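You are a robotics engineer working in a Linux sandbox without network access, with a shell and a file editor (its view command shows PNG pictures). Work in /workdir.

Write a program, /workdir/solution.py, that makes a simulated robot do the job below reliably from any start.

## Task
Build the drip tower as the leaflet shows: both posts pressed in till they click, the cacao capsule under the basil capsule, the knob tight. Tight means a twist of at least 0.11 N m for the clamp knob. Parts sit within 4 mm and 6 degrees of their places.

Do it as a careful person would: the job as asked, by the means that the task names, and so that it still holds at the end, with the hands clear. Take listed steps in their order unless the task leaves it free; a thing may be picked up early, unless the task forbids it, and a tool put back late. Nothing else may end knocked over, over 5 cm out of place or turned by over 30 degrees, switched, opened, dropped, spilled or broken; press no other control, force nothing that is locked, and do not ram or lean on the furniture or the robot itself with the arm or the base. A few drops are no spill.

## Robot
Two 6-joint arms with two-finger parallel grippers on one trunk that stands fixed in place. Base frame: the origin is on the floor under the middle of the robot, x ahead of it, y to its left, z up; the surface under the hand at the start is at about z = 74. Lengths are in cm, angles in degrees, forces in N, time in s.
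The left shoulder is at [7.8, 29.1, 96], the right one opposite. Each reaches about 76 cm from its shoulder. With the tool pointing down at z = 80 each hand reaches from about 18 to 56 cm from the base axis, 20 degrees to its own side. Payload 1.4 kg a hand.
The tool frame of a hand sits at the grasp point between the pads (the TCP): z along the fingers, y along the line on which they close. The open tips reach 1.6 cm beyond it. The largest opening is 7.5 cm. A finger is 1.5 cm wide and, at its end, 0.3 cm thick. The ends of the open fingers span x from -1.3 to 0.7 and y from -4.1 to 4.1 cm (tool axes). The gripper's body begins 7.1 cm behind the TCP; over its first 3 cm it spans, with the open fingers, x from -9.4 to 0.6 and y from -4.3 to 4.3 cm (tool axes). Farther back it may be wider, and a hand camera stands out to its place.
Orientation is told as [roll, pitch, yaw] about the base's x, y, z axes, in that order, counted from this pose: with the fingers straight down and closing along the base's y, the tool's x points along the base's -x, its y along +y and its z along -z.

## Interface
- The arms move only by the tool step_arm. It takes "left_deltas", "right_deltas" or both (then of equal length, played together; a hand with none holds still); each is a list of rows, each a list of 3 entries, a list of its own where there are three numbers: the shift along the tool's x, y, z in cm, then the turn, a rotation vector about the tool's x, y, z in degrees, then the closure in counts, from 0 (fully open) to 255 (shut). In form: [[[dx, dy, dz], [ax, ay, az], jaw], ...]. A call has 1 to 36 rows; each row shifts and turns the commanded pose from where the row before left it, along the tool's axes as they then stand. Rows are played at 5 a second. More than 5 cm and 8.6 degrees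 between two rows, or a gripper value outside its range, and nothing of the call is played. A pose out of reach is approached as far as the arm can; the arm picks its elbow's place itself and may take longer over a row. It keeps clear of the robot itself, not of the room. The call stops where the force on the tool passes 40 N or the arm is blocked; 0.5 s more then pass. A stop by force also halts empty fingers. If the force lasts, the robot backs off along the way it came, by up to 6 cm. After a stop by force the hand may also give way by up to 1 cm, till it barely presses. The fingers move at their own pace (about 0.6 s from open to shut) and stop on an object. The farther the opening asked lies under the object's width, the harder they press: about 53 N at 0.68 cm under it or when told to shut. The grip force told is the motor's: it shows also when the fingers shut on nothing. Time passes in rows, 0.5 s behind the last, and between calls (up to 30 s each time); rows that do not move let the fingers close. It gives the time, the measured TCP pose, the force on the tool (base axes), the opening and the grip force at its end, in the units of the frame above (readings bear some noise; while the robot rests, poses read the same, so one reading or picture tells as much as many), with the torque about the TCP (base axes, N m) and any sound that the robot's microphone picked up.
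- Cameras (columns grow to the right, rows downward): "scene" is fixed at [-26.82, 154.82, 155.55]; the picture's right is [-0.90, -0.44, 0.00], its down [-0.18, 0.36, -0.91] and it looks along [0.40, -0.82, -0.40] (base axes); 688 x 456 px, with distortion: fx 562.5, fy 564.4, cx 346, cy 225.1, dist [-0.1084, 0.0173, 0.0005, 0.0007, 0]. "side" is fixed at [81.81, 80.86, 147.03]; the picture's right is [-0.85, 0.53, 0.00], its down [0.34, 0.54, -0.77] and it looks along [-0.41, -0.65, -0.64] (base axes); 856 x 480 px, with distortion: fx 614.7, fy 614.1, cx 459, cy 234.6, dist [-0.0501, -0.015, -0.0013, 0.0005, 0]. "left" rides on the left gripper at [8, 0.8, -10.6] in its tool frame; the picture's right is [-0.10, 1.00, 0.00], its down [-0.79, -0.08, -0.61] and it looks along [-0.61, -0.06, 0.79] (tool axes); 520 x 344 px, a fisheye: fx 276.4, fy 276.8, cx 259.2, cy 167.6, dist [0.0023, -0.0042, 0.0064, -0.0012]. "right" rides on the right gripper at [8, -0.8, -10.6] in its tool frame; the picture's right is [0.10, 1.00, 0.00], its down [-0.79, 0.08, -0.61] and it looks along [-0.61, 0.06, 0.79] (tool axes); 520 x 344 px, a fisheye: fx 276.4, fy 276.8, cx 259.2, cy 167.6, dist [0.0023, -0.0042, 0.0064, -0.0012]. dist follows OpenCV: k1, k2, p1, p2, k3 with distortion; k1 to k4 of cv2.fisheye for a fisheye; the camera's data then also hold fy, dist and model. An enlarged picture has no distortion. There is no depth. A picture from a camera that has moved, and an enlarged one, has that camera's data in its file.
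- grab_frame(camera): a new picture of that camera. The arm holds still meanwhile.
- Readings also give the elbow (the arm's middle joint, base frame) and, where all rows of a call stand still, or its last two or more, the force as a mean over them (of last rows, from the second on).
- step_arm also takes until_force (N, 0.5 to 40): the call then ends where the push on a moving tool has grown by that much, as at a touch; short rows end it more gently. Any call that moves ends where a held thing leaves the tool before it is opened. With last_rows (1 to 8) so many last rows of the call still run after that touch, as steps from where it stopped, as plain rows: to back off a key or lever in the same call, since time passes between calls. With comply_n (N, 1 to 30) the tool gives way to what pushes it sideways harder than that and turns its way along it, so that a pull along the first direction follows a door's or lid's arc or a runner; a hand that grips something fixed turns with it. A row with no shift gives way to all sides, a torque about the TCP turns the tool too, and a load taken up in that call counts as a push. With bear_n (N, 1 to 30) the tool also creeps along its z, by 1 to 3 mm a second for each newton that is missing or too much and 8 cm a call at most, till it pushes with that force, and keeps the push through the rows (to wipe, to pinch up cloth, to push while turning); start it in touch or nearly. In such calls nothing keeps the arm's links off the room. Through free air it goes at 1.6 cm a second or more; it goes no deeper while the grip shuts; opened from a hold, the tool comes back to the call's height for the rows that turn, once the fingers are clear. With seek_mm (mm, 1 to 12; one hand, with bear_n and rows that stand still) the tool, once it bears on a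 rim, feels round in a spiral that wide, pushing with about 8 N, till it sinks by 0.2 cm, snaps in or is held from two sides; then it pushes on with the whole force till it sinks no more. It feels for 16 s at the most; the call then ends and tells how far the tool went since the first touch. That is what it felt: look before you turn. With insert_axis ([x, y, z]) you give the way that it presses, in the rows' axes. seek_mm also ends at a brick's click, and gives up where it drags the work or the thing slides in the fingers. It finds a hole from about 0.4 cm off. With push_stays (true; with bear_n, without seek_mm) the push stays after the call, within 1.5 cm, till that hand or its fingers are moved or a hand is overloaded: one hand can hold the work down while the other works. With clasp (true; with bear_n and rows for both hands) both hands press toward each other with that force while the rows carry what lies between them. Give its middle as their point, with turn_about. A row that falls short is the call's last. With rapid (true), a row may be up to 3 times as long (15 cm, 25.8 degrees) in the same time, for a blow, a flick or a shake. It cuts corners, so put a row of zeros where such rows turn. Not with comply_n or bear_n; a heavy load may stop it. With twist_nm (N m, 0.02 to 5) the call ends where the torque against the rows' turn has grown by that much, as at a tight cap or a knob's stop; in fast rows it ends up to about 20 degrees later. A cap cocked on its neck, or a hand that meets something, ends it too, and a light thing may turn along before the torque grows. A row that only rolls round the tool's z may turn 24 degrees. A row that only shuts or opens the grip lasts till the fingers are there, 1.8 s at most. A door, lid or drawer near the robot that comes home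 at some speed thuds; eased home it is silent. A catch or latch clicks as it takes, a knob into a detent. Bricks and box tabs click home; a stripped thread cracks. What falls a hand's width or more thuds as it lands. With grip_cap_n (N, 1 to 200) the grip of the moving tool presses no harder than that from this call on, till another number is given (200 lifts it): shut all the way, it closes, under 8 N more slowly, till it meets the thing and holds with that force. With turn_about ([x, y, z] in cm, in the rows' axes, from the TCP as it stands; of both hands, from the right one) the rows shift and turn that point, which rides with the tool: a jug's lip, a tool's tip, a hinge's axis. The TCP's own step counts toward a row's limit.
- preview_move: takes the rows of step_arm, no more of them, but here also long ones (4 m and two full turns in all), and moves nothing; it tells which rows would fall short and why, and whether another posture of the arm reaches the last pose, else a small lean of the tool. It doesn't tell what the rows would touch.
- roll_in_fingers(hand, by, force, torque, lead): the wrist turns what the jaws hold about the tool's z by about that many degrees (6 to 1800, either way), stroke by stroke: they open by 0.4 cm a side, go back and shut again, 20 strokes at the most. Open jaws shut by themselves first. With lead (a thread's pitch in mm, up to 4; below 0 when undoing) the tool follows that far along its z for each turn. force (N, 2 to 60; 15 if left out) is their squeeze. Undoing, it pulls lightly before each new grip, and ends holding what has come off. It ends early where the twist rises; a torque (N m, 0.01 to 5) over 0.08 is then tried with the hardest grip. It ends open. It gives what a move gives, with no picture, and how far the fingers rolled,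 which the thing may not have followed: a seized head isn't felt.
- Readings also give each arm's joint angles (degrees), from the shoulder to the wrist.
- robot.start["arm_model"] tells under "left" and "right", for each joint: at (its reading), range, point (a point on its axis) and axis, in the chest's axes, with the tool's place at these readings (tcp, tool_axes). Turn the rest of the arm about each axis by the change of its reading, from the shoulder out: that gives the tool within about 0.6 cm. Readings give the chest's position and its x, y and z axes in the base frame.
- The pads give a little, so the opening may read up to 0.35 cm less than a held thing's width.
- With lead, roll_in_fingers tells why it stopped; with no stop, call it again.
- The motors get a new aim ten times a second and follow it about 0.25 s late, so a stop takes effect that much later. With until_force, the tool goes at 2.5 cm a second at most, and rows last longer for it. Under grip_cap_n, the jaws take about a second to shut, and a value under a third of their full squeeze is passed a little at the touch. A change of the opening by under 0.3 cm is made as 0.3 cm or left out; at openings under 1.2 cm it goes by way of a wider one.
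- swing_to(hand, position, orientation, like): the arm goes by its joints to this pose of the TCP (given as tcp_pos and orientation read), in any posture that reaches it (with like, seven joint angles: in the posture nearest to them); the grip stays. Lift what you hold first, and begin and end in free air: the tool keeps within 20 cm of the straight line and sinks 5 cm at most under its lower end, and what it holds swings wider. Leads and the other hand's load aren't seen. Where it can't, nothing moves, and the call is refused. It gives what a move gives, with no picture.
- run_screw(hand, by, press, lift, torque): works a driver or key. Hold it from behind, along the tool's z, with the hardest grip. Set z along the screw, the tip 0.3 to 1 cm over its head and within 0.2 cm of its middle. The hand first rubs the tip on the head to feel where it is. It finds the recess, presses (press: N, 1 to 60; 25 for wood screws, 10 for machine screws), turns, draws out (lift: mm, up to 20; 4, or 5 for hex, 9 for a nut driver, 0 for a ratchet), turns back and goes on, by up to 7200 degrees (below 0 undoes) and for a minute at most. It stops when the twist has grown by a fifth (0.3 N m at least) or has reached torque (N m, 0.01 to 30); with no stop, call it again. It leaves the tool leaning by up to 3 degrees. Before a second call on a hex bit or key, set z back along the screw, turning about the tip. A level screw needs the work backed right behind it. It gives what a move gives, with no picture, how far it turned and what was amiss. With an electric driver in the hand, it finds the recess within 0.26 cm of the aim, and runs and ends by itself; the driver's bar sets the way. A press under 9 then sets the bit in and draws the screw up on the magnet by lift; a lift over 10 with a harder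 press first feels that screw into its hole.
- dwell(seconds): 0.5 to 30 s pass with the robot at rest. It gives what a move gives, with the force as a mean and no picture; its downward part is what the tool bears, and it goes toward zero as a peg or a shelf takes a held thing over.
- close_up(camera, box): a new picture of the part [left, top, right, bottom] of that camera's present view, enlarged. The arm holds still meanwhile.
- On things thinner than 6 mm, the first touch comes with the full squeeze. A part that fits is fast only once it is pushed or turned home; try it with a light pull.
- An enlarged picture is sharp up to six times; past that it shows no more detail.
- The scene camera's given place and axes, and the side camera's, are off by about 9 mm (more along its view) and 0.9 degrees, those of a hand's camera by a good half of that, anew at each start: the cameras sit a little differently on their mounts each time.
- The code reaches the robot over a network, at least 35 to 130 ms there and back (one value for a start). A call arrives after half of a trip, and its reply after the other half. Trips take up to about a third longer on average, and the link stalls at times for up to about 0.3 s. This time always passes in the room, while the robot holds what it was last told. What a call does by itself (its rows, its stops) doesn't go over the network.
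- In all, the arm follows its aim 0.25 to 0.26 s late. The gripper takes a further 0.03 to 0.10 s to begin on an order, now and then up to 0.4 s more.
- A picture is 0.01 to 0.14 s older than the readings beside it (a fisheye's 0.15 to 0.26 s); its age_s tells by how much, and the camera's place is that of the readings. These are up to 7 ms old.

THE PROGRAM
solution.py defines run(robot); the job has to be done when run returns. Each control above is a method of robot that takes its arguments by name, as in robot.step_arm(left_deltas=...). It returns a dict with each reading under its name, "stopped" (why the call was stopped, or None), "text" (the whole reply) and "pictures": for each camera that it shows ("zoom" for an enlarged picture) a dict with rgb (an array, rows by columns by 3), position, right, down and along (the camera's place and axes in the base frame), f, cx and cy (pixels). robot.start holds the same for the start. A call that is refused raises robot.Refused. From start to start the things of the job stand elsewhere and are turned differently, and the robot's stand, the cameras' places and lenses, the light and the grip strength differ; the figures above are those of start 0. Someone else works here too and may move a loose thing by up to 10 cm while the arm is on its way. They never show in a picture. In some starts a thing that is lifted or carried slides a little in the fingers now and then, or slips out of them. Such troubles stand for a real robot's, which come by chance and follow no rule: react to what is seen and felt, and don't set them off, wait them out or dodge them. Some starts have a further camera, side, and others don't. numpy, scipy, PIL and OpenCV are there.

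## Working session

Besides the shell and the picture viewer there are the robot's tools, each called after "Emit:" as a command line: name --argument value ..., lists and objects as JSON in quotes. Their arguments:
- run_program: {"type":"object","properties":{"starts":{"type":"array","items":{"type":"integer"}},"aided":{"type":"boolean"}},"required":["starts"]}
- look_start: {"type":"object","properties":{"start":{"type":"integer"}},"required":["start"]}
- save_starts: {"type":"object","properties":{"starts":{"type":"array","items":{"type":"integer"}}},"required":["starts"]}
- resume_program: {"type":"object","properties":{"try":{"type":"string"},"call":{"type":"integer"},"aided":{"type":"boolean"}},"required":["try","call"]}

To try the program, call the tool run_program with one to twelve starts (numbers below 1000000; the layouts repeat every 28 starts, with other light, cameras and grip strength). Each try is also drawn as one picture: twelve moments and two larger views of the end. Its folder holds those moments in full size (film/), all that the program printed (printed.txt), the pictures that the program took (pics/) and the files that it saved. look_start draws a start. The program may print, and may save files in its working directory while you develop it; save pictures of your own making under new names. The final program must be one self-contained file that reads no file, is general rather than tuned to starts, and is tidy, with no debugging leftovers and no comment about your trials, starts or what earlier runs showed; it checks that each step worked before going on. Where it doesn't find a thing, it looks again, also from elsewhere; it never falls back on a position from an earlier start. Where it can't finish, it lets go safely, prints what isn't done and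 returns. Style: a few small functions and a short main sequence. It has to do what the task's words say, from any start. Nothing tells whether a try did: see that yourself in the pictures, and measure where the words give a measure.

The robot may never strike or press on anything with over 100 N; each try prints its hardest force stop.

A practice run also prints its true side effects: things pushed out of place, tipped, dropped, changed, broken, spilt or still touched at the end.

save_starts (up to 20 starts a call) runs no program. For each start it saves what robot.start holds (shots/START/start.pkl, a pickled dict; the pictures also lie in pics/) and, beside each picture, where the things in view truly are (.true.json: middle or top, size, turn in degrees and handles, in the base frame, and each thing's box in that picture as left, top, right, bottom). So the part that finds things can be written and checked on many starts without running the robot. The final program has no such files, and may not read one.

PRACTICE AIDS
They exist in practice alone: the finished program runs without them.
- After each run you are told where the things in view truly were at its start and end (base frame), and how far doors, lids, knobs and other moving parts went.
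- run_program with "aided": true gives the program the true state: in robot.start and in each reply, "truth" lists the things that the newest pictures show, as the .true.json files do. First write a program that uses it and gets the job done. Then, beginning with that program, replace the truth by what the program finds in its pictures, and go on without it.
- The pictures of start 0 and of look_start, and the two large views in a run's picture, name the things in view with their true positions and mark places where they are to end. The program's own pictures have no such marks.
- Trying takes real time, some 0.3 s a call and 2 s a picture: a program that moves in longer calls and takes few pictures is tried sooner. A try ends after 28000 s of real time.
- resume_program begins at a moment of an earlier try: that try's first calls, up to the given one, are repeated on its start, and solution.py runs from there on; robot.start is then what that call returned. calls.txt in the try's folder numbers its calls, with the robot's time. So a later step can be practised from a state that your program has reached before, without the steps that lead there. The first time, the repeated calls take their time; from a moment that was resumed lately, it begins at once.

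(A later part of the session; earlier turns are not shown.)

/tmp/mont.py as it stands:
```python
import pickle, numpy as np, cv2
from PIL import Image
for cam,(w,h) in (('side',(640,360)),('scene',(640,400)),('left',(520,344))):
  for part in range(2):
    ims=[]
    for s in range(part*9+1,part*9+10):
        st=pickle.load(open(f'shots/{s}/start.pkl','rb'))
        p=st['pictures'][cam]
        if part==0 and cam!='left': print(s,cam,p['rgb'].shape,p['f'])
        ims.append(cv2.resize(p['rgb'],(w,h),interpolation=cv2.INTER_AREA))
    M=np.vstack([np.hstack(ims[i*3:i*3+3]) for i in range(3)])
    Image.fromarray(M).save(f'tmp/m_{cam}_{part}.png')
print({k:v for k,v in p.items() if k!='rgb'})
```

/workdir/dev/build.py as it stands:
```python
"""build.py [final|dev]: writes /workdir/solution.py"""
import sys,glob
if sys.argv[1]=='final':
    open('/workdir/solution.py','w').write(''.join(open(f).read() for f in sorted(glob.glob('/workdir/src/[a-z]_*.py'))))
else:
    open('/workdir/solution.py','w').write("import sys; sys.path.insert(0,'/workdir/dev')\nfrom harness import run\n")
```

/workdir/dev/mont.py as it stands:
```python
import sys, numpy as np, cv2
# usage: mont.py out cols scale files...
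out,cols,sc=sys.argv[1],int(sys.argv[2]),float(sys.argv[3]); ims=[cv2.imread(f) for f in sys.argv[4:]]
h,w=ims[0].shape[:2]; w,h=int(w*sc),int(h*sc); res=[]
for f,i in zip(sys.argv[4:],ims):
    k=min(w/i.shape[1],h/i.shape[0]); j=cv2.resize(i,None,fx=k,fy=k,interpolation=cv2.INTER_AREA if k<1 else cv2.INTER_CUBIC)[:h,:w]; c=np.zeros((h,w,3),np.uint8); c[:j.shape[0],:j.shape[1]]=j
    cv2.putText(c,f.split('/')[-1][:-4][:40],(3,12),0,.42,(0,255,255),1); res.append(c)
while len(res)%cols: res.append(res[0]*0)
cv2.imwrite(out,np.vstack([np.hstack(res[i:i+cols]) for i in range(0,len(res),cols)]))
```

View /workdir/runs/042_start163/film.png

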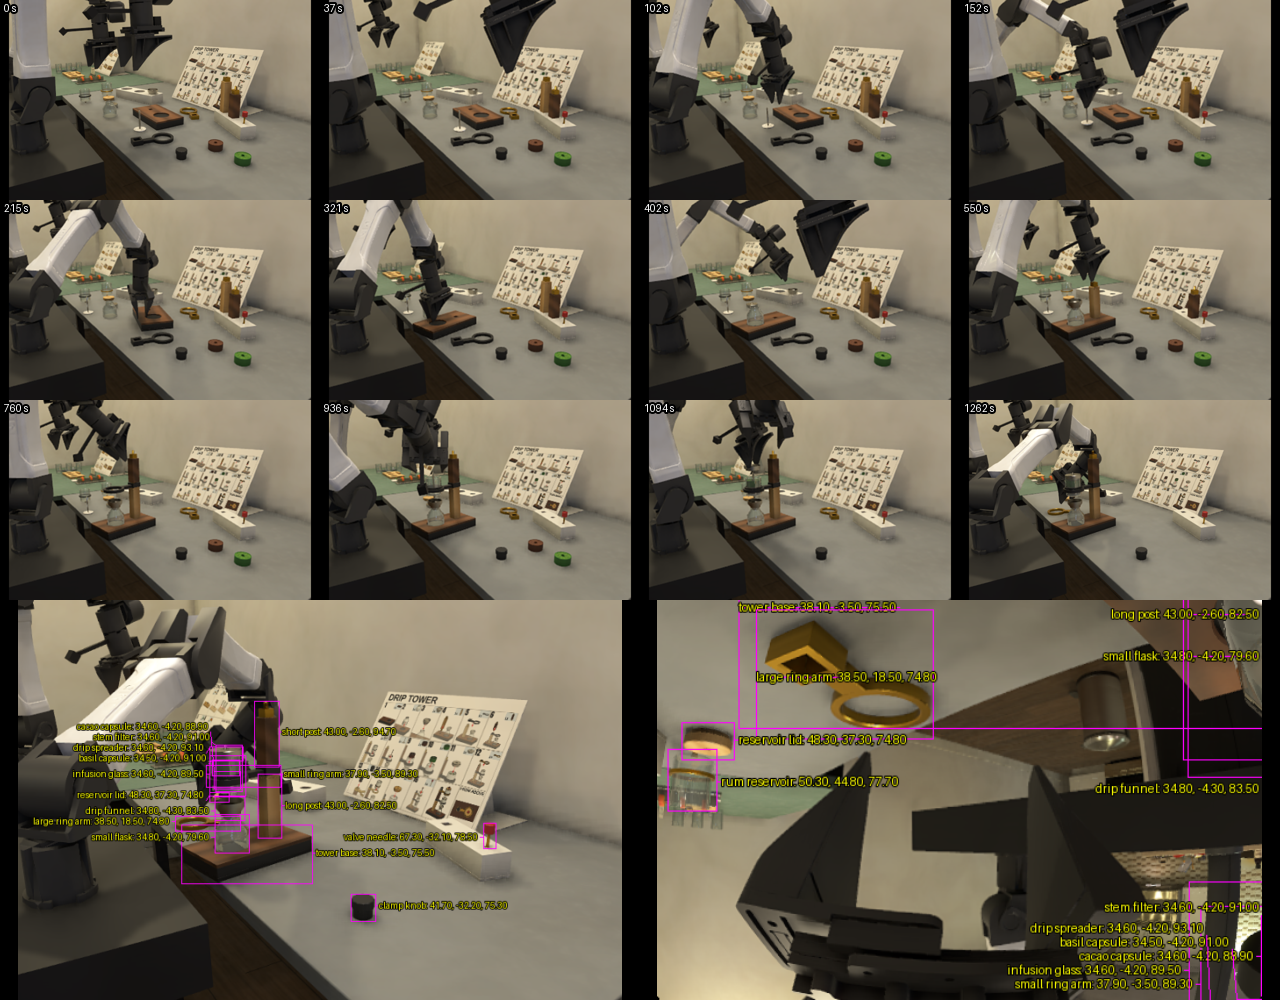

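View /workdir/runs/042_start164/film.png

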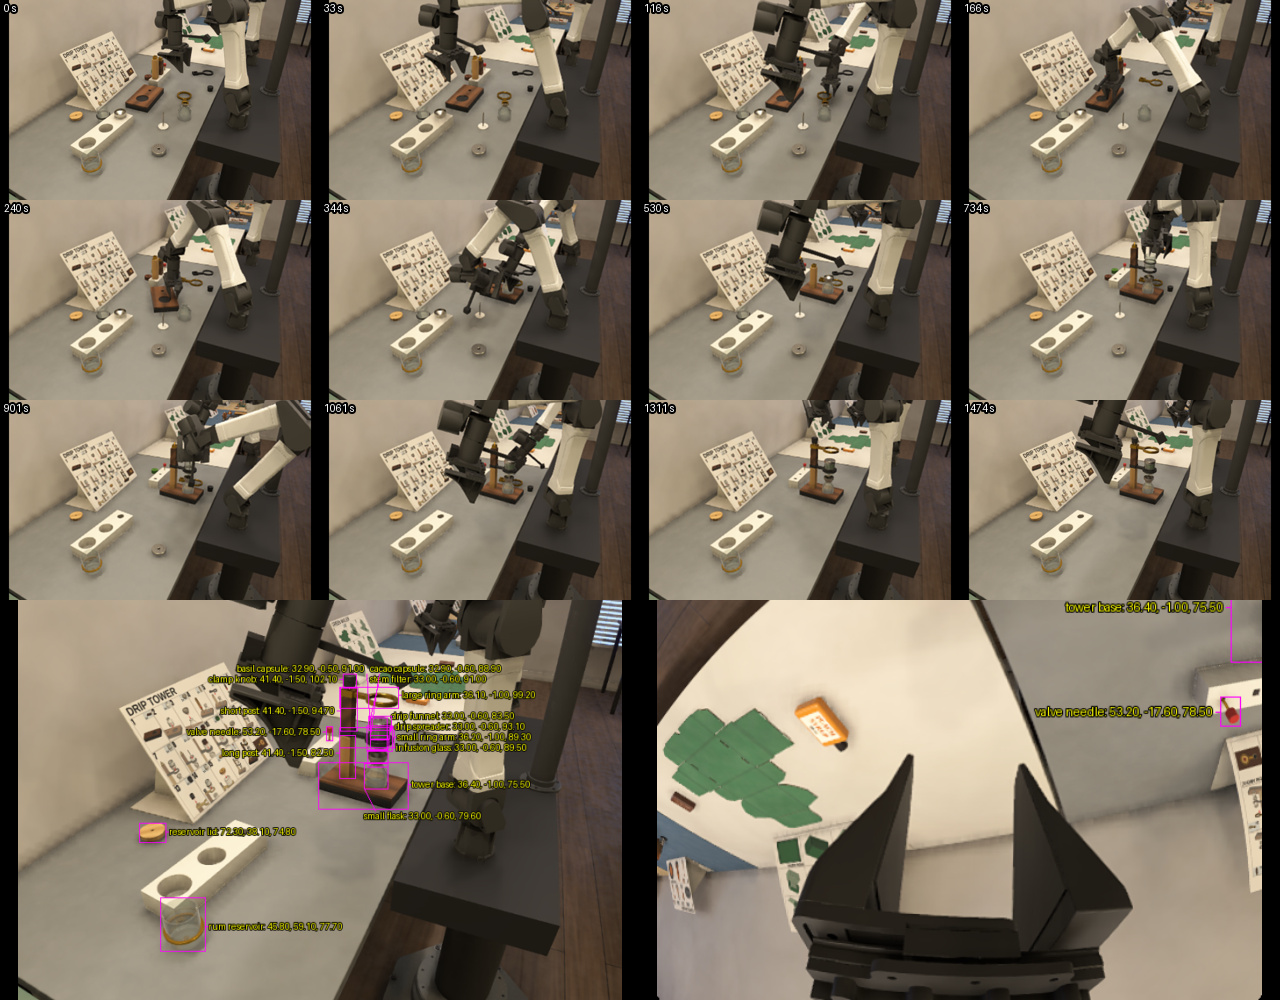

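```bash
cd /workdir; cat dev/harness.py; cat dev/lg; ls runs/042_start164 runs/042_start164/pics | tail -22; cat src/f_scene.py
```

```text
"""dev: runs the src program with a trace and checkpoints"""
import os; os.environ['OMP_NUM_THREADS']=os.environ['OPENBLAS_NUM_THREADS']='1'
import resource,sys,glob,pickle,time,traceback,json,shutil,re,numpy as np
import lib,rec
np.set_printoptions(precision=2,suppress=True,linewidth=220,legacy='1.25')
CFG=json.load(open('/workdir/dev/cfg.json'))
def save(sc,path):
    R=sc.arms[0].robot
    for a in sc.arms: a.robot=None
    pickle.dump(sc,open(path,'wb'))
    for a in sc.arms: a.robot=R
def restore(m,path,robot):
    sc=pickle.load(open(path,'rb'))
    for a in sc.arms: a.robot=robot
    for t in sc.things.values(): t.shape=m.SHAPES[t.name]; t.__dict__.setdefault('origin',None); t.__dict__.setdefault('hunch',(0,None))
    for a in sc.arms: a.__dict__.setdefault('sent',m.links(a.side,a.command)[6])
    for k,v in dict(tried=[],lost=None,strokes=0,fast_posts=sum(t.name in m.POSTS for t in sc.built)).items(): sc.__dict__.setdefault(k,v)
    return sc
def instrument(m,robot,S,out,checkpoints=True):
    def say(*a): print(f"{robot.n+S['n0']:4d}",' '*S['depth'],*a,file=out,flush=True); S['t']=robot.last.get('t',S['t'])
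    m.say=say
    def short(x):
        if isinstance(x,(m.Thing,m.Arm,m.Step)): return x.name
        if isinstance(x,m.Grasp): return f'{x.arm.name} tilt{180-m.lean(x.T):.0f} cost{x.cost:.1f}'
        if isinstance(x,float): return f'{x:.2f}'
        return ''
    def trace(owner,name,after=None,before=None,quiet=False):
        if not hasattr(owner,name): return
        f=getattr(owner,name)
        def w(*a,**k):
            if before: before(*a)
            if not quiet: say(name,*filter(None,map(short,a)))
            S['depth']+=1
            try: r=f(*a,**k)
            except m.Trouble as e:
                if not getattr(e,'told',0): say('!!',type(e).__name__,e); e.told=1
                raise
            finally: S['depth']-=1
            try:
                if after: after(r,*a,**(k if name=='slide' else {}))
            except Exception as e: say('trace error',name,repr(e))
            return r
        setattr(owner,name,w)
    def ck(sc,*a):
        if not any(x.held for x in sc.arms) and S['depth']==0:
            if 't' not in robot.last: sc.arms[0].rest(.5)
            if checkpoints: save(sc,f"ck_{robot.n+S['n0']}_{robot.last['t']:.1f}.pkl")
    def true(th):
        t=robot.truth.get(th.name)
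        return f"true {t['centre']} yaw{t['yaw']} tilt{t['tilt']} z{t['foot_top_z']}" if t and CFG.get('truth') else ''
    def on_look(r,arm,p,rad,first=(),*x): say(' look',arm.name,*[f'{t.name.split()[-1][:4]}:{f.score:.2f}/{f.count}' for t,f in r.items() if f.count>=10 or t in first])
    def on_play(r,arm,*a):
        r=robot.last; extra=[l for l in r['text'].split('\n') if not re.match(r'(t:|left|right|chest|stops so far)',l)]
        if extra: say(' TEXT',extra)
    def on_slide(r,arm,T,step=1,load=0):
        r=robot.last
        if np.any(load): say(' push',m.between(arm.pose,T)*[1,1,1,57,57,57],'F',r[arm.name+'_wrist_force'],'w',arm.width,f'z {arm.pose[2,3]:.2f}',(f'foot {arm.held.pose[:3,3]} lean {m.lean(arm.held.pose):.1f}' if arm.held else ''))
    def on_seated(r,sc,st,*a):
        th=sc[st.name]; d=m.inv(m.seat(sc,st))@th.pose; say(' seated',th.name,r,d[:3,3],f'lean {m.lean(d):.1f} yaw {m.heading(d):.1f} z {th.pose[2,3]:.2f}',true(th))
    def on_learn(r,sc,*a): say('missing',[(t.name,round(t.hunch[0],2),t.hunch[0] and t.hunch[1][:3,3].round()) for t in sc.things.values() if not t.known],'leaning',[(t.name,round(m.lean(t.T))) for t in sc.known() if m.lean(t.T)>4])
    trace(m,'advance',before=ck)
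    for n in('search','set_aside','put_down','put_back','clear_hands','insert','let_go','line_up','pull_nearer','survey_all','search_round'): trace(m,n)
    trace(m,'screw_tight',after=on_seated); trace(m,'press_home',after=lambda r,sc,top,n:say(' pressed',sc.fast_posts,true(sc[m.SHORT_POST]),true(sc[m.SMALL_ARM])))
    trace(m,'swing',after=lambda r,a,k,s,e,*x:x and say(f' swing {s:.0f}->{r[0]:.0f} {r[1]}',m.between(k.pose@m.turn(2,r[0]),a.pose@m.inv(m.KNOB_HOLD))*[1,1,1,57,57,57],robot.last[a.name+'_moment'],true(k)),quiet=True)
    trace(m,'search_views',after=on_learn,quiet=True)
    trace(m,'take',after=lambda r,th,g:say(' held',f'w {g.arm.width} f {g.arm.squeeze}',m.between(m.inv(g.T),th.T)*[1,1,1,57,57,57]))
    trace(m,'drag',after=lambda r,b,h,w:say(' base',b.pose[:2,3],f'{m.heading(b.pose):.0f}','wanted',w[-1],true(b)))
    trace(m,'lower',after=lambda r,a,P,*x:say(f' lowered to {r:.2f}',(a.held.pose-P)[:2,3],true(a.held)),quiet=True)
    trace(m.Arm,'wiggle',after=lambda r,a,*x:say(f' wiggle -> z {a.pose[2,3]:.2f}',a.held.pose[:3,3]),quiet=True)
    trace(m.Arm,'drop_to',before=lambda a,T,tip:S.update(d=m.apply(T,tip)-m.apply(a.pose,tip),k=robot.n),after=lambda r,a,T,tip:say(' drop',S['d'],'x',robot.n-S['k'],'->',m.apply(T,tip)-m.apply(a.pose,tip)),quiet=True)
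    trace(m,'look',after=on_look,quiet=True); trace(m,'shows_at_seat',after=on_seated,quiet=True); trace(m,'learn_scene',after=on_learn,quiet=True)
    looks=open(S.get('looks','looks.pkl'),'wb')
    def on_watch(r,sc,arm,p,things,tries=0):
        if p is S.get('snap'):
            back=m.inv(arm.camera); pickle.dump(dict(n=robot.n+S['n0'],i=robot.n,arm=arm.name,poses={t.name:back@t.pose for t in sc.known()},held={t.name for t in sc.known() if t.holder},
                arms=[(a is arm,a.width,back@a.pose,back@a.frames(a.q)[1:4]) for a in sc.arms],fits={t.name:(f.score,f.count) for t,f in r.items()}),looks); looks.flush()
    trace(m.Arm,'snap',after=lambda r,*a:S.update(snap=r.picture),quiet=True); trace(m,'look',after=lambda r,arm,*a:on_watch(r,arm.scene,arm,S['snap'],0),quiet=True)
    trace(m.Arm,'play',after=on_play,quiet=True); trace(m.Arm,'slide',after=on_slide,quiet=True); trace(m.Arm,'push',after=lambda r,a,T,load,*x:on_slide(r,a,T,1,load),quiet=True)
def begin(m,robot,S):
    if not robot.start['t']:
        sc=m.Scene(); [m.Arm(robot,sc,n) for n in('left','right')]; return sc
    dt=lambda f:abs(float(f.split('_')[-1][:-4])-robot.start['t'])
    for f in sorted([f for f in sorted(glob.glob("/workdir/runs/*/ck_*.pkl"),reverse=True) if dt(f)<10],key=lambda f:round(dt(f))):
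        sc=restore(m,f,robot); q=[a.q for a in sc.arms]
        for a in sc.arms: a.read(robot.start)
        if np.abs(np.subtract(q,[a.q for a in sc.arms])).max()<1: S['n0']=int(os.path.basename(f).split('_')[1]); return sc
    raise SystemExit('no checkpoint')
def inject(m,names):
    ins,play,armed=m.insert,m.Arm.play,[]
    def insert(arm,step):
        if step.name in names: names.remove(step.name); armed.append(1)
        ins(arm,step)
    def dropping(arm,path,**k):
        if not armed: return play(arm,path,**k)
        armed.clear(); row_to,count=arm.row_to,[0]
        def row(q):
            count[0]+=1; arm.opening=0 if count[0]<5 else min(arm.width+2.5,7.5); return row_to(q)
        name=arm.held.name; arm.row_to=row; play(arm,path[:7]); del arm.row_to; m.say('DROPPED',name,arm.held.pose[:3,3]); arm.set_opening(0)
        arm.robot.grab_frame(camera='scene'); m.say('lies',arm.robot.truth.get(name) and [arm.robot.truth[name][k] for k in('centre','tilt','yaw')])
        raise m.Stopped('injected drop')
    m.insert,m.Arm.play=insert,dropping
def inject_pop(m,part,since):
    low,fast,done=m.lower,m.fasten_posts,[]
    def lower(arm,P,*a):
        r=low(arm,P,*a)
        if arm.held.name==part and not done and r<.4:
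            done.append(1)
            for f in range(3,22,2):
                if arm.scene.fast_posts==2: arm.push(arm.pose,arm.load(P[:3,3],-f*m.UP),.5)
            m.say('POPPED',arm.scene.fast_posts,f)
        return r
    names=[s.name for s in m.LEAFLET]
    m.lower=lower; m.fasten_posts=lambda sc,st:fast(sc,st) if not done or names.index(st.name)>=names.index(since) else None
def job(m,sc):
    try:
        if not sc[m.BASE].known: m.explore(sc)
        m.build(sc)
    finally: m.withdraw(sc)
def run(robot):
    shutil.copytree('/workdir/src','src',dirs_exist_ok=True); m=lib.load(os.path.abspath('src')); robot=rec.Recorder(robot); S=dict(depth=0,n0=0,t=0); t0=time.time()
    sc=begin(m,robot,S); instrument(m,robot,S,open('log.txt','w'))
    key=re.search(r'start(\d+)',os.getcwd())
    if key and key[1] in CFG.get('drop',{}): inject(m,[getattr(m,n) for n in CFG['drop'][key[1]]])
    if key and key[1] in CFG.get('pop',{}): inject_pop(m,*[getattr(m,n) for n in CFG['pop'][key[1]]])
    if CFG.get('stop'): m.LEAFLET[:]=m.LEAFLET[:CFG['stop']]
    try:
        if CFG.get('extra'): exec(open('/workdir/dev/'+CFG['extra']).read(),{**m.__dict__,'sc':sc,'robot':robot,'m':m})
        else: job(m,sc)
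        print('finished')
    except Exception as e: m.say(traceback.format_exc()); print('ended:',repr(e))
    print(len(sc.built),'built; calls',robot.n,f'wall {time.time()-t0:.0f} cpu {time.process_time():.0f} MB {resource.getrusage(0).ru_maxrss//1000}'); save(sc,'end.pkl')
#!/bin/bash
# lg RUN [from] [to]: the trace without tracebacks
grep -E '^ *[0-9]+ ' /workdir/runs/$1/log.txt | grep -v "TEXT \['stops" | awk -v a=${2:-0} -v b=${3:-99999} '$1>=a&&$1<=b' | sed -E 's/ +/ /g; s/\[ /[/g; s/ \]/]/g; s/\b0\./\./g' | cut -c1-${W:-190}
877_zoom.json
877_zoom.png
888_zoom.json
888_zoom.png
891_zoom.json
891_zoom.png
902_zoom.json
902_zoom.png
905_zoom.json
905_zoom.png
917_zoom.json
917_zoom.png
920_zoom.json
920_zoom.png
931_zoom.json
931_zoom.png
934_zoom.json
934_zoom.png
945_zoom.json
945_zoom.png
948_zoom.json
948_zoom.png


# ---------------------------------------------------------------- the scene: what is where, and what is in the way

TRUNK = Shape().solid(corners(26, 88, 79, 3.5), corners(26, 88, 86, 3.5)).solid(corners(18, 70, 86, 2), corners(18, 70, 100, 2))
TABLE_TOP = Shape().solid(corners(300, 300, TABLE - 9), corners(300, 300, TABLE - 1))
CAMERA_BOOM = Shape().solid(corners(3, 3.6, -10.4, 8.3), corners(3, 3.6, -13.6, 8.3)).solid(
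    corners(7, 1.4, -11.6, 3.5), corners(7, 1.4, -13, 3.5))
LIMBS = [Shape().solid(ring(3.8, -3, count=8), ring(3.8, length + 3, count=8)) for length in (UPPER_ARM, FOREARM)]
LIMBS += [Shape().solid(corners(10.5, 6, 2, -2.3), corners(10.5, 6, WRIST_LINK + 3, -2.3))]
FOREARM_BALLS = np.array([[0, 0, z, 4.2] for z in np.linspace(3, FOREARM, 5)])
MOTOR_BALL = np.array([[-4.9, 0, WRIST_LINK, 4.1]])
SEEN = .55


class View:
    """A picture from one arm's camera, with the postures of both arms at that moment."""

    def __init__(self, arm, picture, arms):
        self.arm, self.picture, self.postures = arm, picture, [(a, a.q, a.width) for a in arms]
        self.q, self.width = arm.q, arm.width

    @property
    def camera(self):
        return self.arm.frames(self.q)[6] @ self.arm.mount.T

    @cached_property
    def free(self):
        """A mask of the pixels that neither the hand nor the picture's border spoils."""
        mask = self.picture.mask(gripper_shape(round(self.width, 1)).solids[:-1], inv(self.arm.mount.T))
        mask[int(self.picture.pixels(np.array([0, .5, 1]))[Y]):] = 0
        return mask

    def __enter__(self):
        self.now = [(arm, arm.q, arm.width) for arm, _, _ in self.postures]
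        self.restore(self.postures)

    def __exit__(self, *_):
        self.restore(self.now)

    @staticmethod
    def restore(postures):
        for arm, q, arm.width in postures:
            arm.set_joints(q)


class Scene:
    def __init__(self):
        self.belief, self.arms, self.at_rest = Belief(), [], True
        self.built, self.tried, self.lost, self.strokes, self.fast_posts = [], [], None, 0, 0
        self.things = {name: Thing(self.belief, name, shape) for name, shape in SHAPES.items()}

    def __getitem__(self, name):
        return self.things[name]

    def note(self, reply, at_rest):
        """Takes in a reply. A post is heard to snap when it goes home, and to pop when it comes loose."""
        sounds = ' '.join(re.findall('heard:.*', reply['text']))
        self.fast_posts = max(self.fast_posts + len(re.findall('snap|click', sounds)) - sounds.count('pop'), 0)
        self.at_rest = at_rest
        for arm in self.arms:
            arm.read(reply)

    def forget(self, thing):
        thing.put(thing.pose, np.zeros(6))
        thing.known, self.lost = False, thing

    def known(self, but=()):
        return [thing for thing in self.things.values() if thing.known and thing not in but]

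    @property
    def tower(self):
        return [self[BASE], *self.built]

    def loose(self, but=()):
        """The parts that lie on the table by themselves."""
        return [thing for thing in self.known([*but, *self.tower]) if not thing.holder and thing.name not in RACKS
                and apply(thing.pose, thing.shape.skin)[:, Z].min() < TABLE + .3]

    def nests(self, thing, near=None):
        """The thing's pose in its hole in a rack, if it has one and that is near the given pose."""
        poses = [self[rack].pose @ NESTS[rack][thing.name] for rack in RACKS if self[rack].known and thing.name in NESTS[rack]]
        return [P for P in poses if near is None or norm((P - near)[:3, 3]) < 1]

    @staticmethod
    def arm_shapes(arm):
        frames = arm.frames(arm.q)
        return [(gripper_shape(round(arm.width, 1)), arm.pose), (CAMERA_BOOM, arm.pose), *zip(LIMBS, frames[1:4])]

    def screens(self, arm, but=()):
        """All that may hide something from the arm's camera, with poses from that camera."""
        back = inv(arm.camera)
        screens = [(TABLE_TOP, back, 0)] + [(thing.shape, back @ thing.pose, .04) for thing in self.known(but)]
        for other in self.arms:
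            shapes = self.arm_shapes(other)
            screens += [(shape, back @ T, .12) for shape, T in (shapes[:1] if other is arm else shapes)]
        return screens

    def furniture(self, but=()):
        """The things that no hand holds, and the robot's trunk, as shapes with poses."""
        return [(thing.shape, thing.pose) for thing in self.known(but) if not thing.holder] + [(TRUNK, np.eye(4))]

    def obstacles(self, arm):
        """All that the arm must keep clear of."""
        load = [(thing.shape, thing.pose) for thing in self.known() if thing.holder is arm.other]
        return self.furniture() + self.arm_shapes(arm.other) + load

    def relative(self, arm, thing):
        """The thing's pose from the arm's camera, and the slopes of its error."""
        return inv(arm.camera) @ thing.pose, adjoint(inv(thing.pose)) @ (thing.slopes() - arm.camera_slopes())

    def fit(self, arm, picture, thing, thorough=False):
        """The thing's fit from where it is expected. A thorough one, if poor, is tried from all over its doubt."""
        T, J = self.relative(arm, thing)
        prior = J @ self.belief.cov @ J.T
        screens = self.screens(arm, [thing, self[GLASS]] if thing.name in CAPSULES else [thing])
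        fits = [Fit(picture, thing.shape, T, prior, screens)]
        if thorough and fits[0].score < .75:
            offsets = 1.3 * arm.random.multivariate_normal(np.zeros(6), prior, 24, check_valid='ignore')
            fits += [Fit(picture, thing.shape, T @ twist(offset), prior / 3, screens) for offset in offsets]
        return max(fits, key=lambda fit: (fit.score + .04 * (fit is fits[0])) * (fit.count > .6 * fits[0].count))

    def absorb(self, arm, thing, fit):
        def residual():
            T, J = self.relative(arm, thing)
            return between(T, fit.T) + fit.remainder(), J
        self.belief.update(residual, fit.noise())

    def watch(self, arm, picture, things, doubtful=()):
        """Corrects the estimate by the things that show where they are expected, the clearest first. Returns their fits."""
        fits = {thing: self.fit(arm, picture, thing, thing in doubtful) for thing in things}
        for rank, thing in enumerate(sorted(things, key=lambda thing: -fits[thing].score ** 4 * fits[thing].count)):
            if rank and fits[thing].count >= 10:
                fits[thing] = self.fit(arm, picture, thing, thing in doubtful)
            if fits[thing].score > SEEN + 2.5 / max(fits[thing].count, 1):
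                self.absorb(arm, thing, fits[thing])
        return fits

    def watch_fingers(self, arm, picture):
        """Corrects the camera's place on the hand by the fingers' outline."""
        def relative():
            return inv(arm.mount.T), self.belief.slopes((arm.mount, -adjoint(arm.mount.T)))

        def residual():
            T, J = relative()
            return between(T, fit.T) + fit.remainder(), J
        T, J = relative()
        fit = Fit(picture, gripper_shape(arm.width), T, J @ self.belief.cov @ J.T, [], self_hiding=False)
        if fit.score > .7:
            self.belief.update(residual, fit.noise() + np.diag(spread(.04, .04, .15, .15) ** 2))
        return fit.score > .7


def clearance(balls, obstacles, table=True):
    """For each row of balls (middle and radius), the least distance to the obstacles; at most 4 cm."""
    points, radii = balls[..., :3].reshape(-1, 3), balls[..., 3].ravel()
    gaps = np.minimum(points[:, Z] - TABLE if table else np.inf, radii + 4)
    for shape, T in obstacles:
        middle, radius = shape.bounds
        near = np.flatnonzero(np.square(points - apply(T, middle)).sum(1) < np.square(radius + gaps))
        if len(near):
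            local = apply(inv(T), points[near])
            gaps[near] = np.min([gaps[near]] + [solid.distance(local) for solid in shape.solids], 0)
    return (gaps - radii).reshape(balls.shape[:-1]).min(-1)


def carry(T, balls):
    """The balls moved to each of the poses T."""
    points = apply(T, balls[:, :3])
    return np.concatenate([points, np.broadcast_to(balls[:, 3:], points.shape[:-1] + (1,))], -1)


def as_balls(points):
    return np.c_[points, np.zeros(len(points))]
```

```bash
cd /workdir; cat src/a_math.py | sed -n 28,160p; cat src/d_world.py | sed -n 90,170p; sed -n 95,169p src/b_shapes.py
```

```text
# ---------------------------------------------------------------- poses

def shift(x=0.0, y=0.0, z=0.0):
    T = np.zeros(np.broadcast(x, y, z).shape + (4, 4)) + np.eye(4)
    T[..., X, 3], T[..., Y, 3], T[..., Z, 3] = x, y, z
    return T


def turn(axis, degrees):
    a, i, j = np.radians(degrees), (axis + 1) % 3, (axis + 2) % 3
    T = np.zeros(np.shape(a) + (4, 4)) + np.eye(4)
    T[..., i, i] = T[..., j, j] = np.cos(a)
    T[..., j, i], T[..., i, j] = np.sin(a), -np.sin(a)
    return T


def pose(R, p):
    T = shift(*p)
    T[:3, :3] = R
    return T


def twist(d):
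    """The pose made of the shift d[:3] and the rotation vector d[3:] (radians)."""
    return pose(Rotation.from_rotvec(d[3:]).as_matrix(), d[:3])


def between(A, B):
    """The twist that takes pose A to pose B, in A's axes."""
    D = inv(A) @ B
    return np.concatenate([D[..., :3, 3], Rotation.from_matrix(D[..., :3, :3]).as_rotvec()], -1)


def apply(T, points):
    return points @ np.swapaxes(T[..., :3, :3], -1, -2) + (T[:3, 3] if T.ndim == 2 else T[..., None, :3, 3])


def adjoint(T):
    """Maps a twist in T's axes to one in the base frame."""
    R = T[:3, :3]
    return np.block([[R, np.cross(T[:3, 3], R.T).T], [np.zeros((3, 3)), R]])


def heading(T):
    return np.degrees(np.arctan2(T[..., Y, X], T[..., X, X]))


def lean(T):
    return np.degrees(np.arccos(np.clip(T[..., Z, Z], -1, 1)))


def wrap(degrees, period=360):
    return (degrees + period / 2) % period - period / 2


def spread(sideways, up, tilt, yaw):
    """Standard deviations of a pose, from cm and degrees."""
    return np.array([sideways, sideways, up, tilt * DEG, tilt * DEG, yaw * DEG])


def pointing(azimuth, tilt):
    """A tool that points down, leaning forward by tilt toward azimuth."""
    return turn(Z, azimuth) @ turn(Y, 180 - np.asarray(tilt, float))


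# ---------------------------------------------------------------- kinematics of one arm (side: left 1, right -1)

LOWER = np.array([-148, -88, 18, -88, 2, -118.])
UPPER = np.array([173, 118, 175, 88, 178, 118.])
JOINT_AXES = (Z, Y, Y, Y, X, Z)
UPPER_ARM, FOREARM, WRIST_LINK, ELBOW_BEND = 26.4, 25.225, 7.4, 13.77
WRIST_TO_TOOL = shift(4.4, 0, 16.63)


def shoulder(side):
    return shift(6, 30 * side, 96)


def senses(side):
    return np.array([-side, 1, 1, 1, -side, -side])


def links(side, q):
    """The frames behind the six joints and the tool's frame, seen from the shoulder."""
    angles = (q - [0, 0, ELBOW_BEND, -ELBOW_BEND, 90, 0]) * senses(side)
    steps = shift(), shift(2), shift(z=UPPER_ARM), shift(z=FOREARM), shift(z=WRIST_LINK), shift()
    frames = [np.eye(4)]
    for j, (step, axis) in enumerate(zip(steps, JOINT_AXES)):
        frames.append(frames[-1] @ step @ turn(axis, angles[..., j]))
    return np.stack(frames[1:] + [frames[-1] @ WRIST_TO_TOOL], -3)


def joint_lines(side, frames):
    """A point on each joint's axis, and the axis."""
    axes = np.stack([frames[..., j, :3, axis] for j, axis in enumerate(JOINT_AXES)], -2)
    return frames[..., :6, :3, 3], axes * senses(side)[:, None]


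def solve_joints(side, T):
    """The joint angles for the tool pose T seen from the shoulder; nan where it is out of reach."""
    x, y, z = np.moveaxis((T @ inv(WRIST_TO_TOOL))[..., :3, 3], -1, 0)
    swing = np.arctan2(y, x)
    M = turn(Z, -np.degrees(swing)) @ T
    pitch = np.arctan2(M[..., X, Z], M[..., Z, Z]) % (2 * np.pi)
    r, z = np.hypot(x, y) - 2 - WRIST_LINK * np.sin(pitch), z - WRIST_LINK * np.cos(pitch)
    k = (r * r + z * z - UPPER_ARM ** 2 - FOREARM ** 2) / (2 * UPPER_ARM * FOREARM)
    elbow = np.arccos(np.where(np.abs(k) <= 1, k, np.nan))
    lift = np.arctan2(r, z) - np.arctan2(FOREARM * np.sin(elbow), UPPER_ARM + FOREARM * np.cos(elbow))
    angles = np.stack([swing, lift, elbow, pitch - lift - elbow, -np.arcsin(np.clip(M[..., Y, Z], -1, 1)),
                       np.arctan2(M[..., Y, X], M[..., Y, Y])], -1)
    return np.degrees(angles) * senses(side) + [0, 0, ELBOW_BEND, -ELBOW_BEND, 90, 0]


def joint_room(q):
    """How far the joints are from their limits, negative where q can't be reached; 1 cm of reach counts as 8 degrees."""
    reserve = (UPPER_ARM + FOREARM) * (1 - np.cos((q[..., 2] - ELBOW_BEND) * DEG / 2))
    return np.nan_to_num(np.minimum(np.minimum(q - LOWER, UPPER - q).min(-1), 8 * reserve), nan=-99)


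def gravity_levers(side, q):
    """The lever of the hand's weight about each joint, in units of 30 cm."""
    frames = links(side, q)
    points, axes = joint_lines(side, frames)
    return -np.cross(axes, (frames[..., 5, :, :] @ shift(z=7))[..., None, :3, 3] - points)[..., Z] / 30
    def __init__(self, belief, side):
        self.belief, self.side, self.q, self.width = belief, side, np.zeros(6), 7.5
        self.root = belief.add(Frame(shoulder(side)), spread(1.2, 1.0, .9, .9))
        self.zero = belief.add(Offsets(np.zeros(6)), [1.2, 1.2, 1.2, 3, 3, 3])
        self.sag = belief.add(Offsets([0, .37, 0, .5, 1.25, 0]), [0, .15, .15, .25, .3, 0])
        self.wobble = belief.add(Frame(np.eye(4)), self.WOBBLE)
        self.mount = belief.add(Frame(camera_mount(side)), spread(.4, .6, .45, .45))

    def set_joints(self, q):
        """The part of the error that follows no rule fades as the posture changes."""
        keep = np.exp(-np.abs(q - self.q).max() / 12)
        self.q, self.wobble.T = q, twist(keep * between(np.eye(4), self.wobble.T))
        self.belief.renew(self.wobble, self.belief.slopes((self.wobble, keep * np.eye(6))))
        self.belief.loosen(self.wobble, self.WOBBLE * np.sqrt(1 - keep ** 2))

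    def frames(self, q):
        true = q + self.zero.value + self.sag.value * gravity_levers(self.side, q)
        return self.root.T @ links(self.side, true)

    def tool_at(self, q):
        return self.frames(q)[..., 6, :, :] @ self.wobble.T

    def joints_for(self, T):
        q = solve_joints(self.side, inv(self.root.T) @ T @ inv(self.wobble.T)) - self.zero.value
        return q - self.sag.value * gravity_levers(self.side, q)

    @property
    def pose(self):
        return self.tool_at(self.q)

    @property
    def camera(self):
        return self.pose @ self.mount.T

    def slopes(self):
        points, axes = joint_lines(self.side, self.frames(self.q))
        joints = np.c_[np.cross(points, axes), axes].T * DEG
        return self.belief.slopes((self.root, adjoint(self.root.T)), (self.zero, joints),
                                  (self.sag, joints * gravity_levers(self.side, self.q)),
                                  (self.wobble, adjoint(self.pose)))

    def camera_slopes(self):
        return self.slopes() + self.belief.slopes((self.mount, adjoint(self.camera)))


class Thing(Frame):
    """A part or a rack. Its pose T counts from the hand that holds it, else from the robot's base."""

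    def __init__(self, belief, name, shape):
        super().__init__(np.eye(4))
        self.belief, self.name, self.shape, self.holder, self.known = belief, name, shape, None, False
        self.origin = None    # where it was taken from
        self.hunch = 0, None  # while it is missing: the best score that it has got, and at which pose
        belief.add(self, np.zeros(6))

    @property
    def pose(self):
        return self.holder.pose @ self.T if self.holder else self.T

    @property
    def middle(self):
        return apply(self.pose, self.shape.bounds[0])

    def slopes(self):
        return self.belief.slopes((self, adjoint(self.pose))) + (self.holder.slopes() if self.holder else 0)

    def put(self, T, sigma, like=None, holder=None):
        """Take the thing to be at T, as far off as the thing or arm named by like, and by sigma more."""
        J = (like.slopes() if like else self.belief.slopes()) - (holder.slopes() if holder else 0)
        self.belief.renew(self, adjoint(inv(T)) @ J)
        self.T, self.holder, self.known = inv(holder.pose) @ T if holder else T, holder, True
        self.shake(sigma)

    def shake(self, sigma):
        self.belief.shake([self], shift(*self.middle), sigma)
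        return self.solid(*[ring(radius, z, x) for radius, z in profile], x=x, bore=bore)

    def outline(self, eye):
        """The edges and the walls' silhouettes as seen from the eye."""
        shows = np.einsum('nij,nj->ni', self.faces, eye - self.points).prod(1) <= 0
        view = Shape().edge(self.points[shows], self.directions[shows])
        for x, (r0, z0), (r1, z1), count in self.walls:
            k = (r0 + (r1 - r0) * (eye[Z] - z0) / (z1 - z0)) / np.hypot(eye[X] - x, eye[Y])
            for side in (1, -1) if abs(k) < 1 else ():
                a = np.arctan2(eye[Y], eye[X] - x) + side * np.arccos(k)
                view.line(*[(x + r * np.cos(a), r * np.sin(a), z) for r, z in ((r0, z0), (r1, z1))], count)
        return view.points, view.directions

    @cached_property
    def skin(self):
        """Points spread over the solids, for clearance checks."""
        layers = []
        for solid in self.solids:
            sections = solid.sections[:, ::1 + solid.sections.shape[1] // 20]
            for foot, top in zip(sections, sections[1:]):
                layers += list(np.linspace(foot, top, 2 + int(norm(top[0] - foot[0]) / 2)))
        return np.unique(np.vstack(layers), axis=0)

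    @cached_property
    def bounds(self):
        """The middle of a ball that holds the shape, and its radius."""
        middle = (self.skin.min(0) + self.skin.max(0)) / 2
        return middle, norm(self.skin - middle, axis=1).max()


# ---------------------------------------------------------------- the gripper, in the tool's frame

FINGER_OUTLINE = np.array([[-5, .21, -3.67], [-.73, -.01, 1.29], [.67, -.01, 1.47], [.72, .27, 1.46],
                           [.66, .78, -1.17], [.66, 2.38, -4.97]])
FINGER_SECTIONS = (1.5, -.65, .28), (-1.2, -2.9, .8), (-3.7, -5.4, 1.9), (-5, -9.4, 2.4), (-6.4, -9.4, 2.1)
PAD = shift(.05, 0, 1.1)


def camera_mount(side):
    """The hand camera's pose in the tool's frame, as drawn."""
    axes = [[-.0975 * side, -.787, -.6093], [.9952, -.077 * side, -.06 * side], [0, -.6122, .7907]]
    return pose(Rotation.from_matrix(axes).as_matrix(), (7.95, .775 * side, -10.585))


def finger_sections(width, side):
    """Cross-sections of one finger from tip to root (height, back edge and thickness in FINGER_SECTIONS)."""
    return np.array([[[x, side * (width / 2 + y), z] for x in (.7, back) for y in (0, thick)]
                     for z, back, thick in FINGER_SECTIONS])


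@lru_cache(256)
def gripper_shape(width):
    shape = Shape()
    for side in (1, -1):
        outline = (FINGER_OUTLINE + [0, width / 2, 0]) * [1, side, 1]
        for a, b, count in zip(outline, outline[1:], (12, 4, 2, 7, 10)):
            shape.line(a, b, count)
        sections = finger_sections(width, side)
        shape.solid(*sections[:2]).solid(*sections[1::2]).solid(*sections[3:])
    shape.solid(corners(10.2, 9.4, -5.9, -4.4), corners(10.2, 9.4, -9, -4.4))
    return shape.solid(ring(3.2, -9, -4.4), ring(4.5, -26, -4.4))


def gripper_balls(width):
    """Balls (middle and radius) that stand for the hand in clearance checks."""
    points = []
    for side in (1, -1):
        sections = finger_sections(width, side)
        points += [np.linspace(a, b, n, endpoint=False) for a, b, n in zip(sections, sections[1:], (4, 2, 1, 1))]
        points += [(sections[1:, :2] + sections[1:, 2:]) / 2]
    points = np.vstack([p.reshape(-1, 3) for p in points])
    body = [(x, y, -7.6, 2.1) for x in (-.9, -4.4, -7.9) for y in (-3, 0, 3)]
    wrist = [(-4.4, 0, -11.5, 3.6), (-4.4, 0, -16.6, 4.4)]
    camera = [(.5, 0, -12.3, 1.4), (3, 0, -12.3, 1.4), (5.5, 0, -12.3, 1.6), (8.3, 0, -11.8, 2.5)]
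    return np.vstack([np.c_[points, np.zeros(len(points))], body, wrist, camera])
```

```bash
cd /workdir/dev; python build.py dev; cd ..; python dev/mont.py tmp/a.png 4 0.6 $(ls runs/042_start164/pics/*.png | tail -24 | head -12); ls runs/042_start164/pics/*.png | tail -26 | xargs -n1 basename | tr '\n' ' '; sed -n 800,850p runs/042_start164/calls.txt | tr '\n' ';'
```

```text
805_zoom.png 812_zoom.png 817_zoom.png 818_zoom.png 822_zoom.png 823_zoom.png 830_zoom.png 831_zoom.png 840_zoom.png 841_zoom.png 845_zoom.png 848_zoom.png 859_zoom.png 862_zoom.png 874_zoom.png 877_zoom.png 888_zoom.png 891_zoom.png 902_zoom.png 905_zoom.png 917_zoom.png 920_zoom.png 931_zoom.png 934_zoom.png 945_zoom.png 948_zoom.png 800 1293.0 s step_arm;801 1294.1 s dwell;802 1294.2 s close_up;803 1295.7 s step_arm;804 1296.8 s dwell;805 1296.9 s close_up;806 1301.8 s step_arm;807 1304.7 s step_arm;808 1306.5 s dwell;809 1309.3 s step_arm;810 1310.6 s step_arm;811 1315.0 s step_arm;812 1316.7 s dwell;813 1318.1 s step_arm;814 1319.3 s dwell;815 1319.4 s close_up;816 1320.9 s step_arm;817 1322.0 s dwell;818 1322.2 s close_up;819 1327.1 s step_arm;820 1330.1 s step_arm;821 1331.9 s dwell;822 1334.8 s step_arm;823 1336.0 s step_arm;824 1340.5 s step_arm;825 1342.1 s dwell;826 1343.3 s step_arm;827 1344.5 s dwell;828 1344.6 s close_up;829 1346.1 s step_arm;830 1347.2 s dwell;831 1347.4 s close_up;832 1352.3 s step_arm;833 1355.3 s step_arm;834 1357.1 s dwell;835 1359.9 s step_arm;836 1361.2 s step_arm;837 1365.8 s step_arm;838 1367.5 s dwell;839 1368.7 s step_arm;840 1369.8 s dwell;841 1370.0 s close_up;842 1371.5 s step_arm;843 1372.6 s dwell;844 1372.8 s close_up;845 1377.7 s step_arm;846 1380.7 s step_arm;847 1382.5 s dwell;848 1385.4 s step_arm;849 1386.6 s step_arm;850 1391.2 s step_arm;
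```

View /workdir/tmp/a.png

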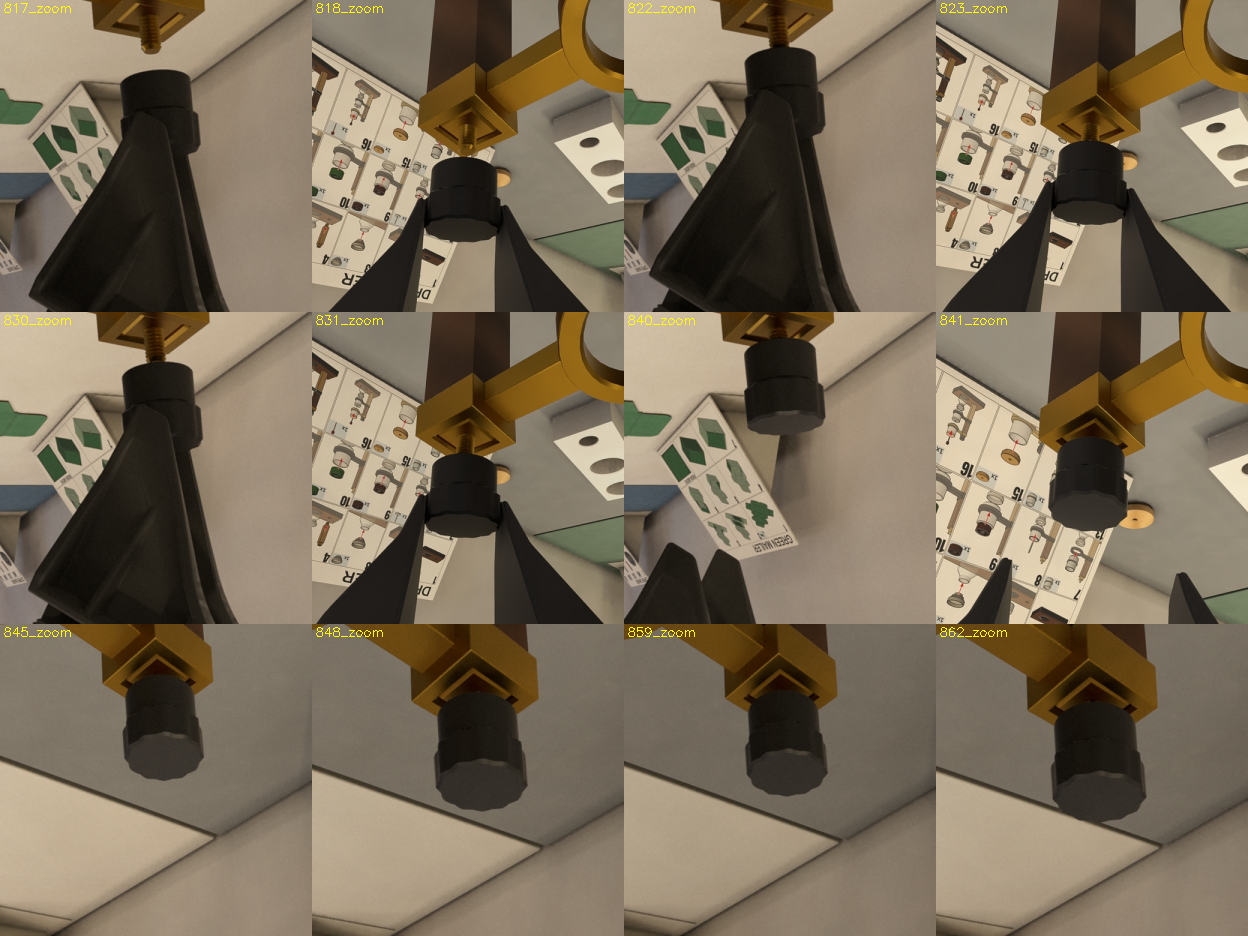

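Emit:
run_program --starts '[163,164]' --aided true

```text
start 163: the program ran to its end; ended at 1806 s after 1111 calls; force stops 0; side effects: none; picture: runs/043_start163/film.png
truly, at the start (base frame, cm): tower base middle [52.9, -2.0, 75.5], turned -92.0 degrees; small flask middle [38.8, 11.8, 77.2], turned 156.0 degrees; drip funnel middle [64.5, 20.1, 79.1], turned -73.0 degrees; small ring arm middle [41.0, -18.5, 74.8], turned -12.0 degrees; large ring arm middle [68.0, -4.3, 74.8], turned 66.0 degrees; infusion glass middle [36.6, 39.0, 77.4], turned -150.0 degrees; stem filter middle [42.1, -7.9, 77.6], turned 162.0 degrees; cacao capsule middle [53.2, -33.6, 75.1], turned 95.0 degrees; basil capsule middle [53.3, -43.5, 75.1], turned -10.0 degrees; drip spreader middle [44.8, 24.4, 74.8], turned 82.0 degrees; rum reservoir middle [50.3, 44.8, 77.7], turned 163.0 degrees; reservoir lid middle [48.3, 37.3, 74.8], turned 152.0 degrees; valve needle middle [67.5, -32.1, 78.5], turned -109.0 degrees; long post middle [71.8, -19.7, 84.0], turned -109.0 degrees; short post middle [69.6, -25.9, 83.0], turned -109.0 degrees; clamp knob middle [41.7, -32.2, 75.3], turned 129.0 degrees
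truly, at the end (base frame, cm): tower base middle [38.1, -3.8, 75.5], turned -172.0 degrees; small flask middle [34.7, -4.4, 79.6], turned 134.0 degrees; drip funnel middle [34.7, -4.4, 83.5], turned -118.0 degrees; small ring arm middle [37.9, -3.8, 89.3], turned -172.0 degrees; large ring arm middle [37.7, -3.8, 99.3], turned -173.0 degrees; infusion glass middle [34.6, -4.4, 89.5], turned 144.0 degrees; stem filter middle [34.5, -4.4, 91.0], turned 171.0 degrees; cacao capsule middle [34.5, -4.4, 88.9], turned 137.0 degrees; basil capsule middle [34.5, -4.4, 91.0], turned 44.0 degrees; drip spreader middle [34.6, -4.4, 93.1], turned 29.0 degrees; rum reservoir middle [34.6, -4.0, 100.0], turned 95.0 degrees; reservoir lid middle [34.6, -4.1, 103.9], turned 83.0 degrees; valve needle middle [34.6, -4.0, 102.3], turned -66.0 degrees; long post middle [43.0, -3.1, 82.5], turned -82.0 degrees; short post middle [43.0, -3.1, 94.7], turned -82.0 degrees; clamp knob middle [43.0, -3.1, 101.4], turned 148.0 degrees
large ring arm: there is no free way for the right arm
large ring arm: the large ring arm is not where it was
finished
15 built; calls 1111 wall 2873 cpu 104 MB 524

start 164: the program ran to its end; ended at 1700 s after 934 calls; force stops 0; side effects: none; picture: runs/043_start164/film.png
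truly, at the start (base frame, cm): tower base middle [51.1, 11.5, 75.5], turned 92.0 degrees; small flask middle [28.4, 18.1, 77.2], turned -41.0 degrees; drip funnel middle [51.0, 33.8, 79.1], turned -96.0 degrees; small ring arm middle [32.9, -31.5, 74.8], turned -144.0 degrees; large ring arm middle [33.3, 3.2, 74.8], turned -68.0 degrees; infusion glass middle [58.9, 35.2, 77.4], turned -88.0 degrees; stem filter middle [34.3, 27.8, 77.6], turned -143.0 degrees; cacao capsule middle [60.8, -10.4, 75.1], turned -124.0 degrees; basil capsule middle [61.4, -20.5, 75.1], turned -35.0 degrees; drip spreader middle [30.0, 41.7, 74.8], turned 41.0 degrees; rum reservoir middle [45.8, 59.1, 77.7], turned 68.0 degrees; reservoir lid middle [72.3, 38.1, 74.8], turned -88.0 degrees; valve needle middle [53.2, -17.6, 78.5], turned -90.0 degrees; long post middle [53.2, -4.5, 84.0], turned -90.0 degrees; short post middle [53.2, -11.0, 83.0], turned -90.0 degrees; clamp knob middle [23.7, -11.4, 75.3], turned 14.0 degrees
truly, at the end (base frame, cm): tower base middle [36.5, -1.1, 75.5], turned 175.0 degrees; small flask middle [33.1, -0.8, 79.6], turned -61.0 degrees; drip funnel middle [33.2, -0.8, 83.5], turned -154.0 degrees; small ring arm middle [36.3, -1.1, 89.3], turned 175.0 degrees; large ring arm middle [36.1, -1.1, 99.2], turned 175.0 degrees; infusion glass middle [33.0, -0.7, 89.5], turned -153.0 degrees; stem filter middle [32.9, -0.7, 91.0], turned -179.0 degrees; cacao capsule middle [32.9, -0.6, 88.9], turned -99.0 degrees; basil capsule middle [32.9, -0.6, 91.0], turned 4.0 degrees; drip spreader middle [33.0, -0.7, 93.1], turned -54.0 degrees; rum reservoir middle [45.8, 59.1, 77.7], turned 68.0 degrees; reservoir lid middle [72.3, 38.1, 74.8], turned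 -88.0 degrees; valve needle middle [53.2, -17.6, 78.5], turned -90.0 degrees; long post middle [41.4, -1.5, 82.5], turned -95.0 degrees; short post middle [41.4, -1.5, 94.7], turned -95.0 degrees; clamp knob middle [41.4, -1.5, 102.0], turned -26.0 degrees
clamp knob: the clamp knob is not where it was
clamp knob: row 1 steps farther than a row can; nothing moved
clamp knob: row 1 steps farther than a row can; nothing moved
clamp knob: row 1 steps farther than a row can; nothing moved
clamp knob: row 1 steps farther than a row can; nothing moved
clamp knob: row 1 steps farther than a row can; nothing moved
clamp knob: row 1 steps farther than a row can; nothing moved
clamp knob: row 1 steps farther than a row can; nothing moved
clamp knob: row 1 steps farther than a row can; nothing moved
ended: Trouble('the clamp knob could not be built in')
11 built; calls 926 wall 1812 cpu 94 MB 532
```

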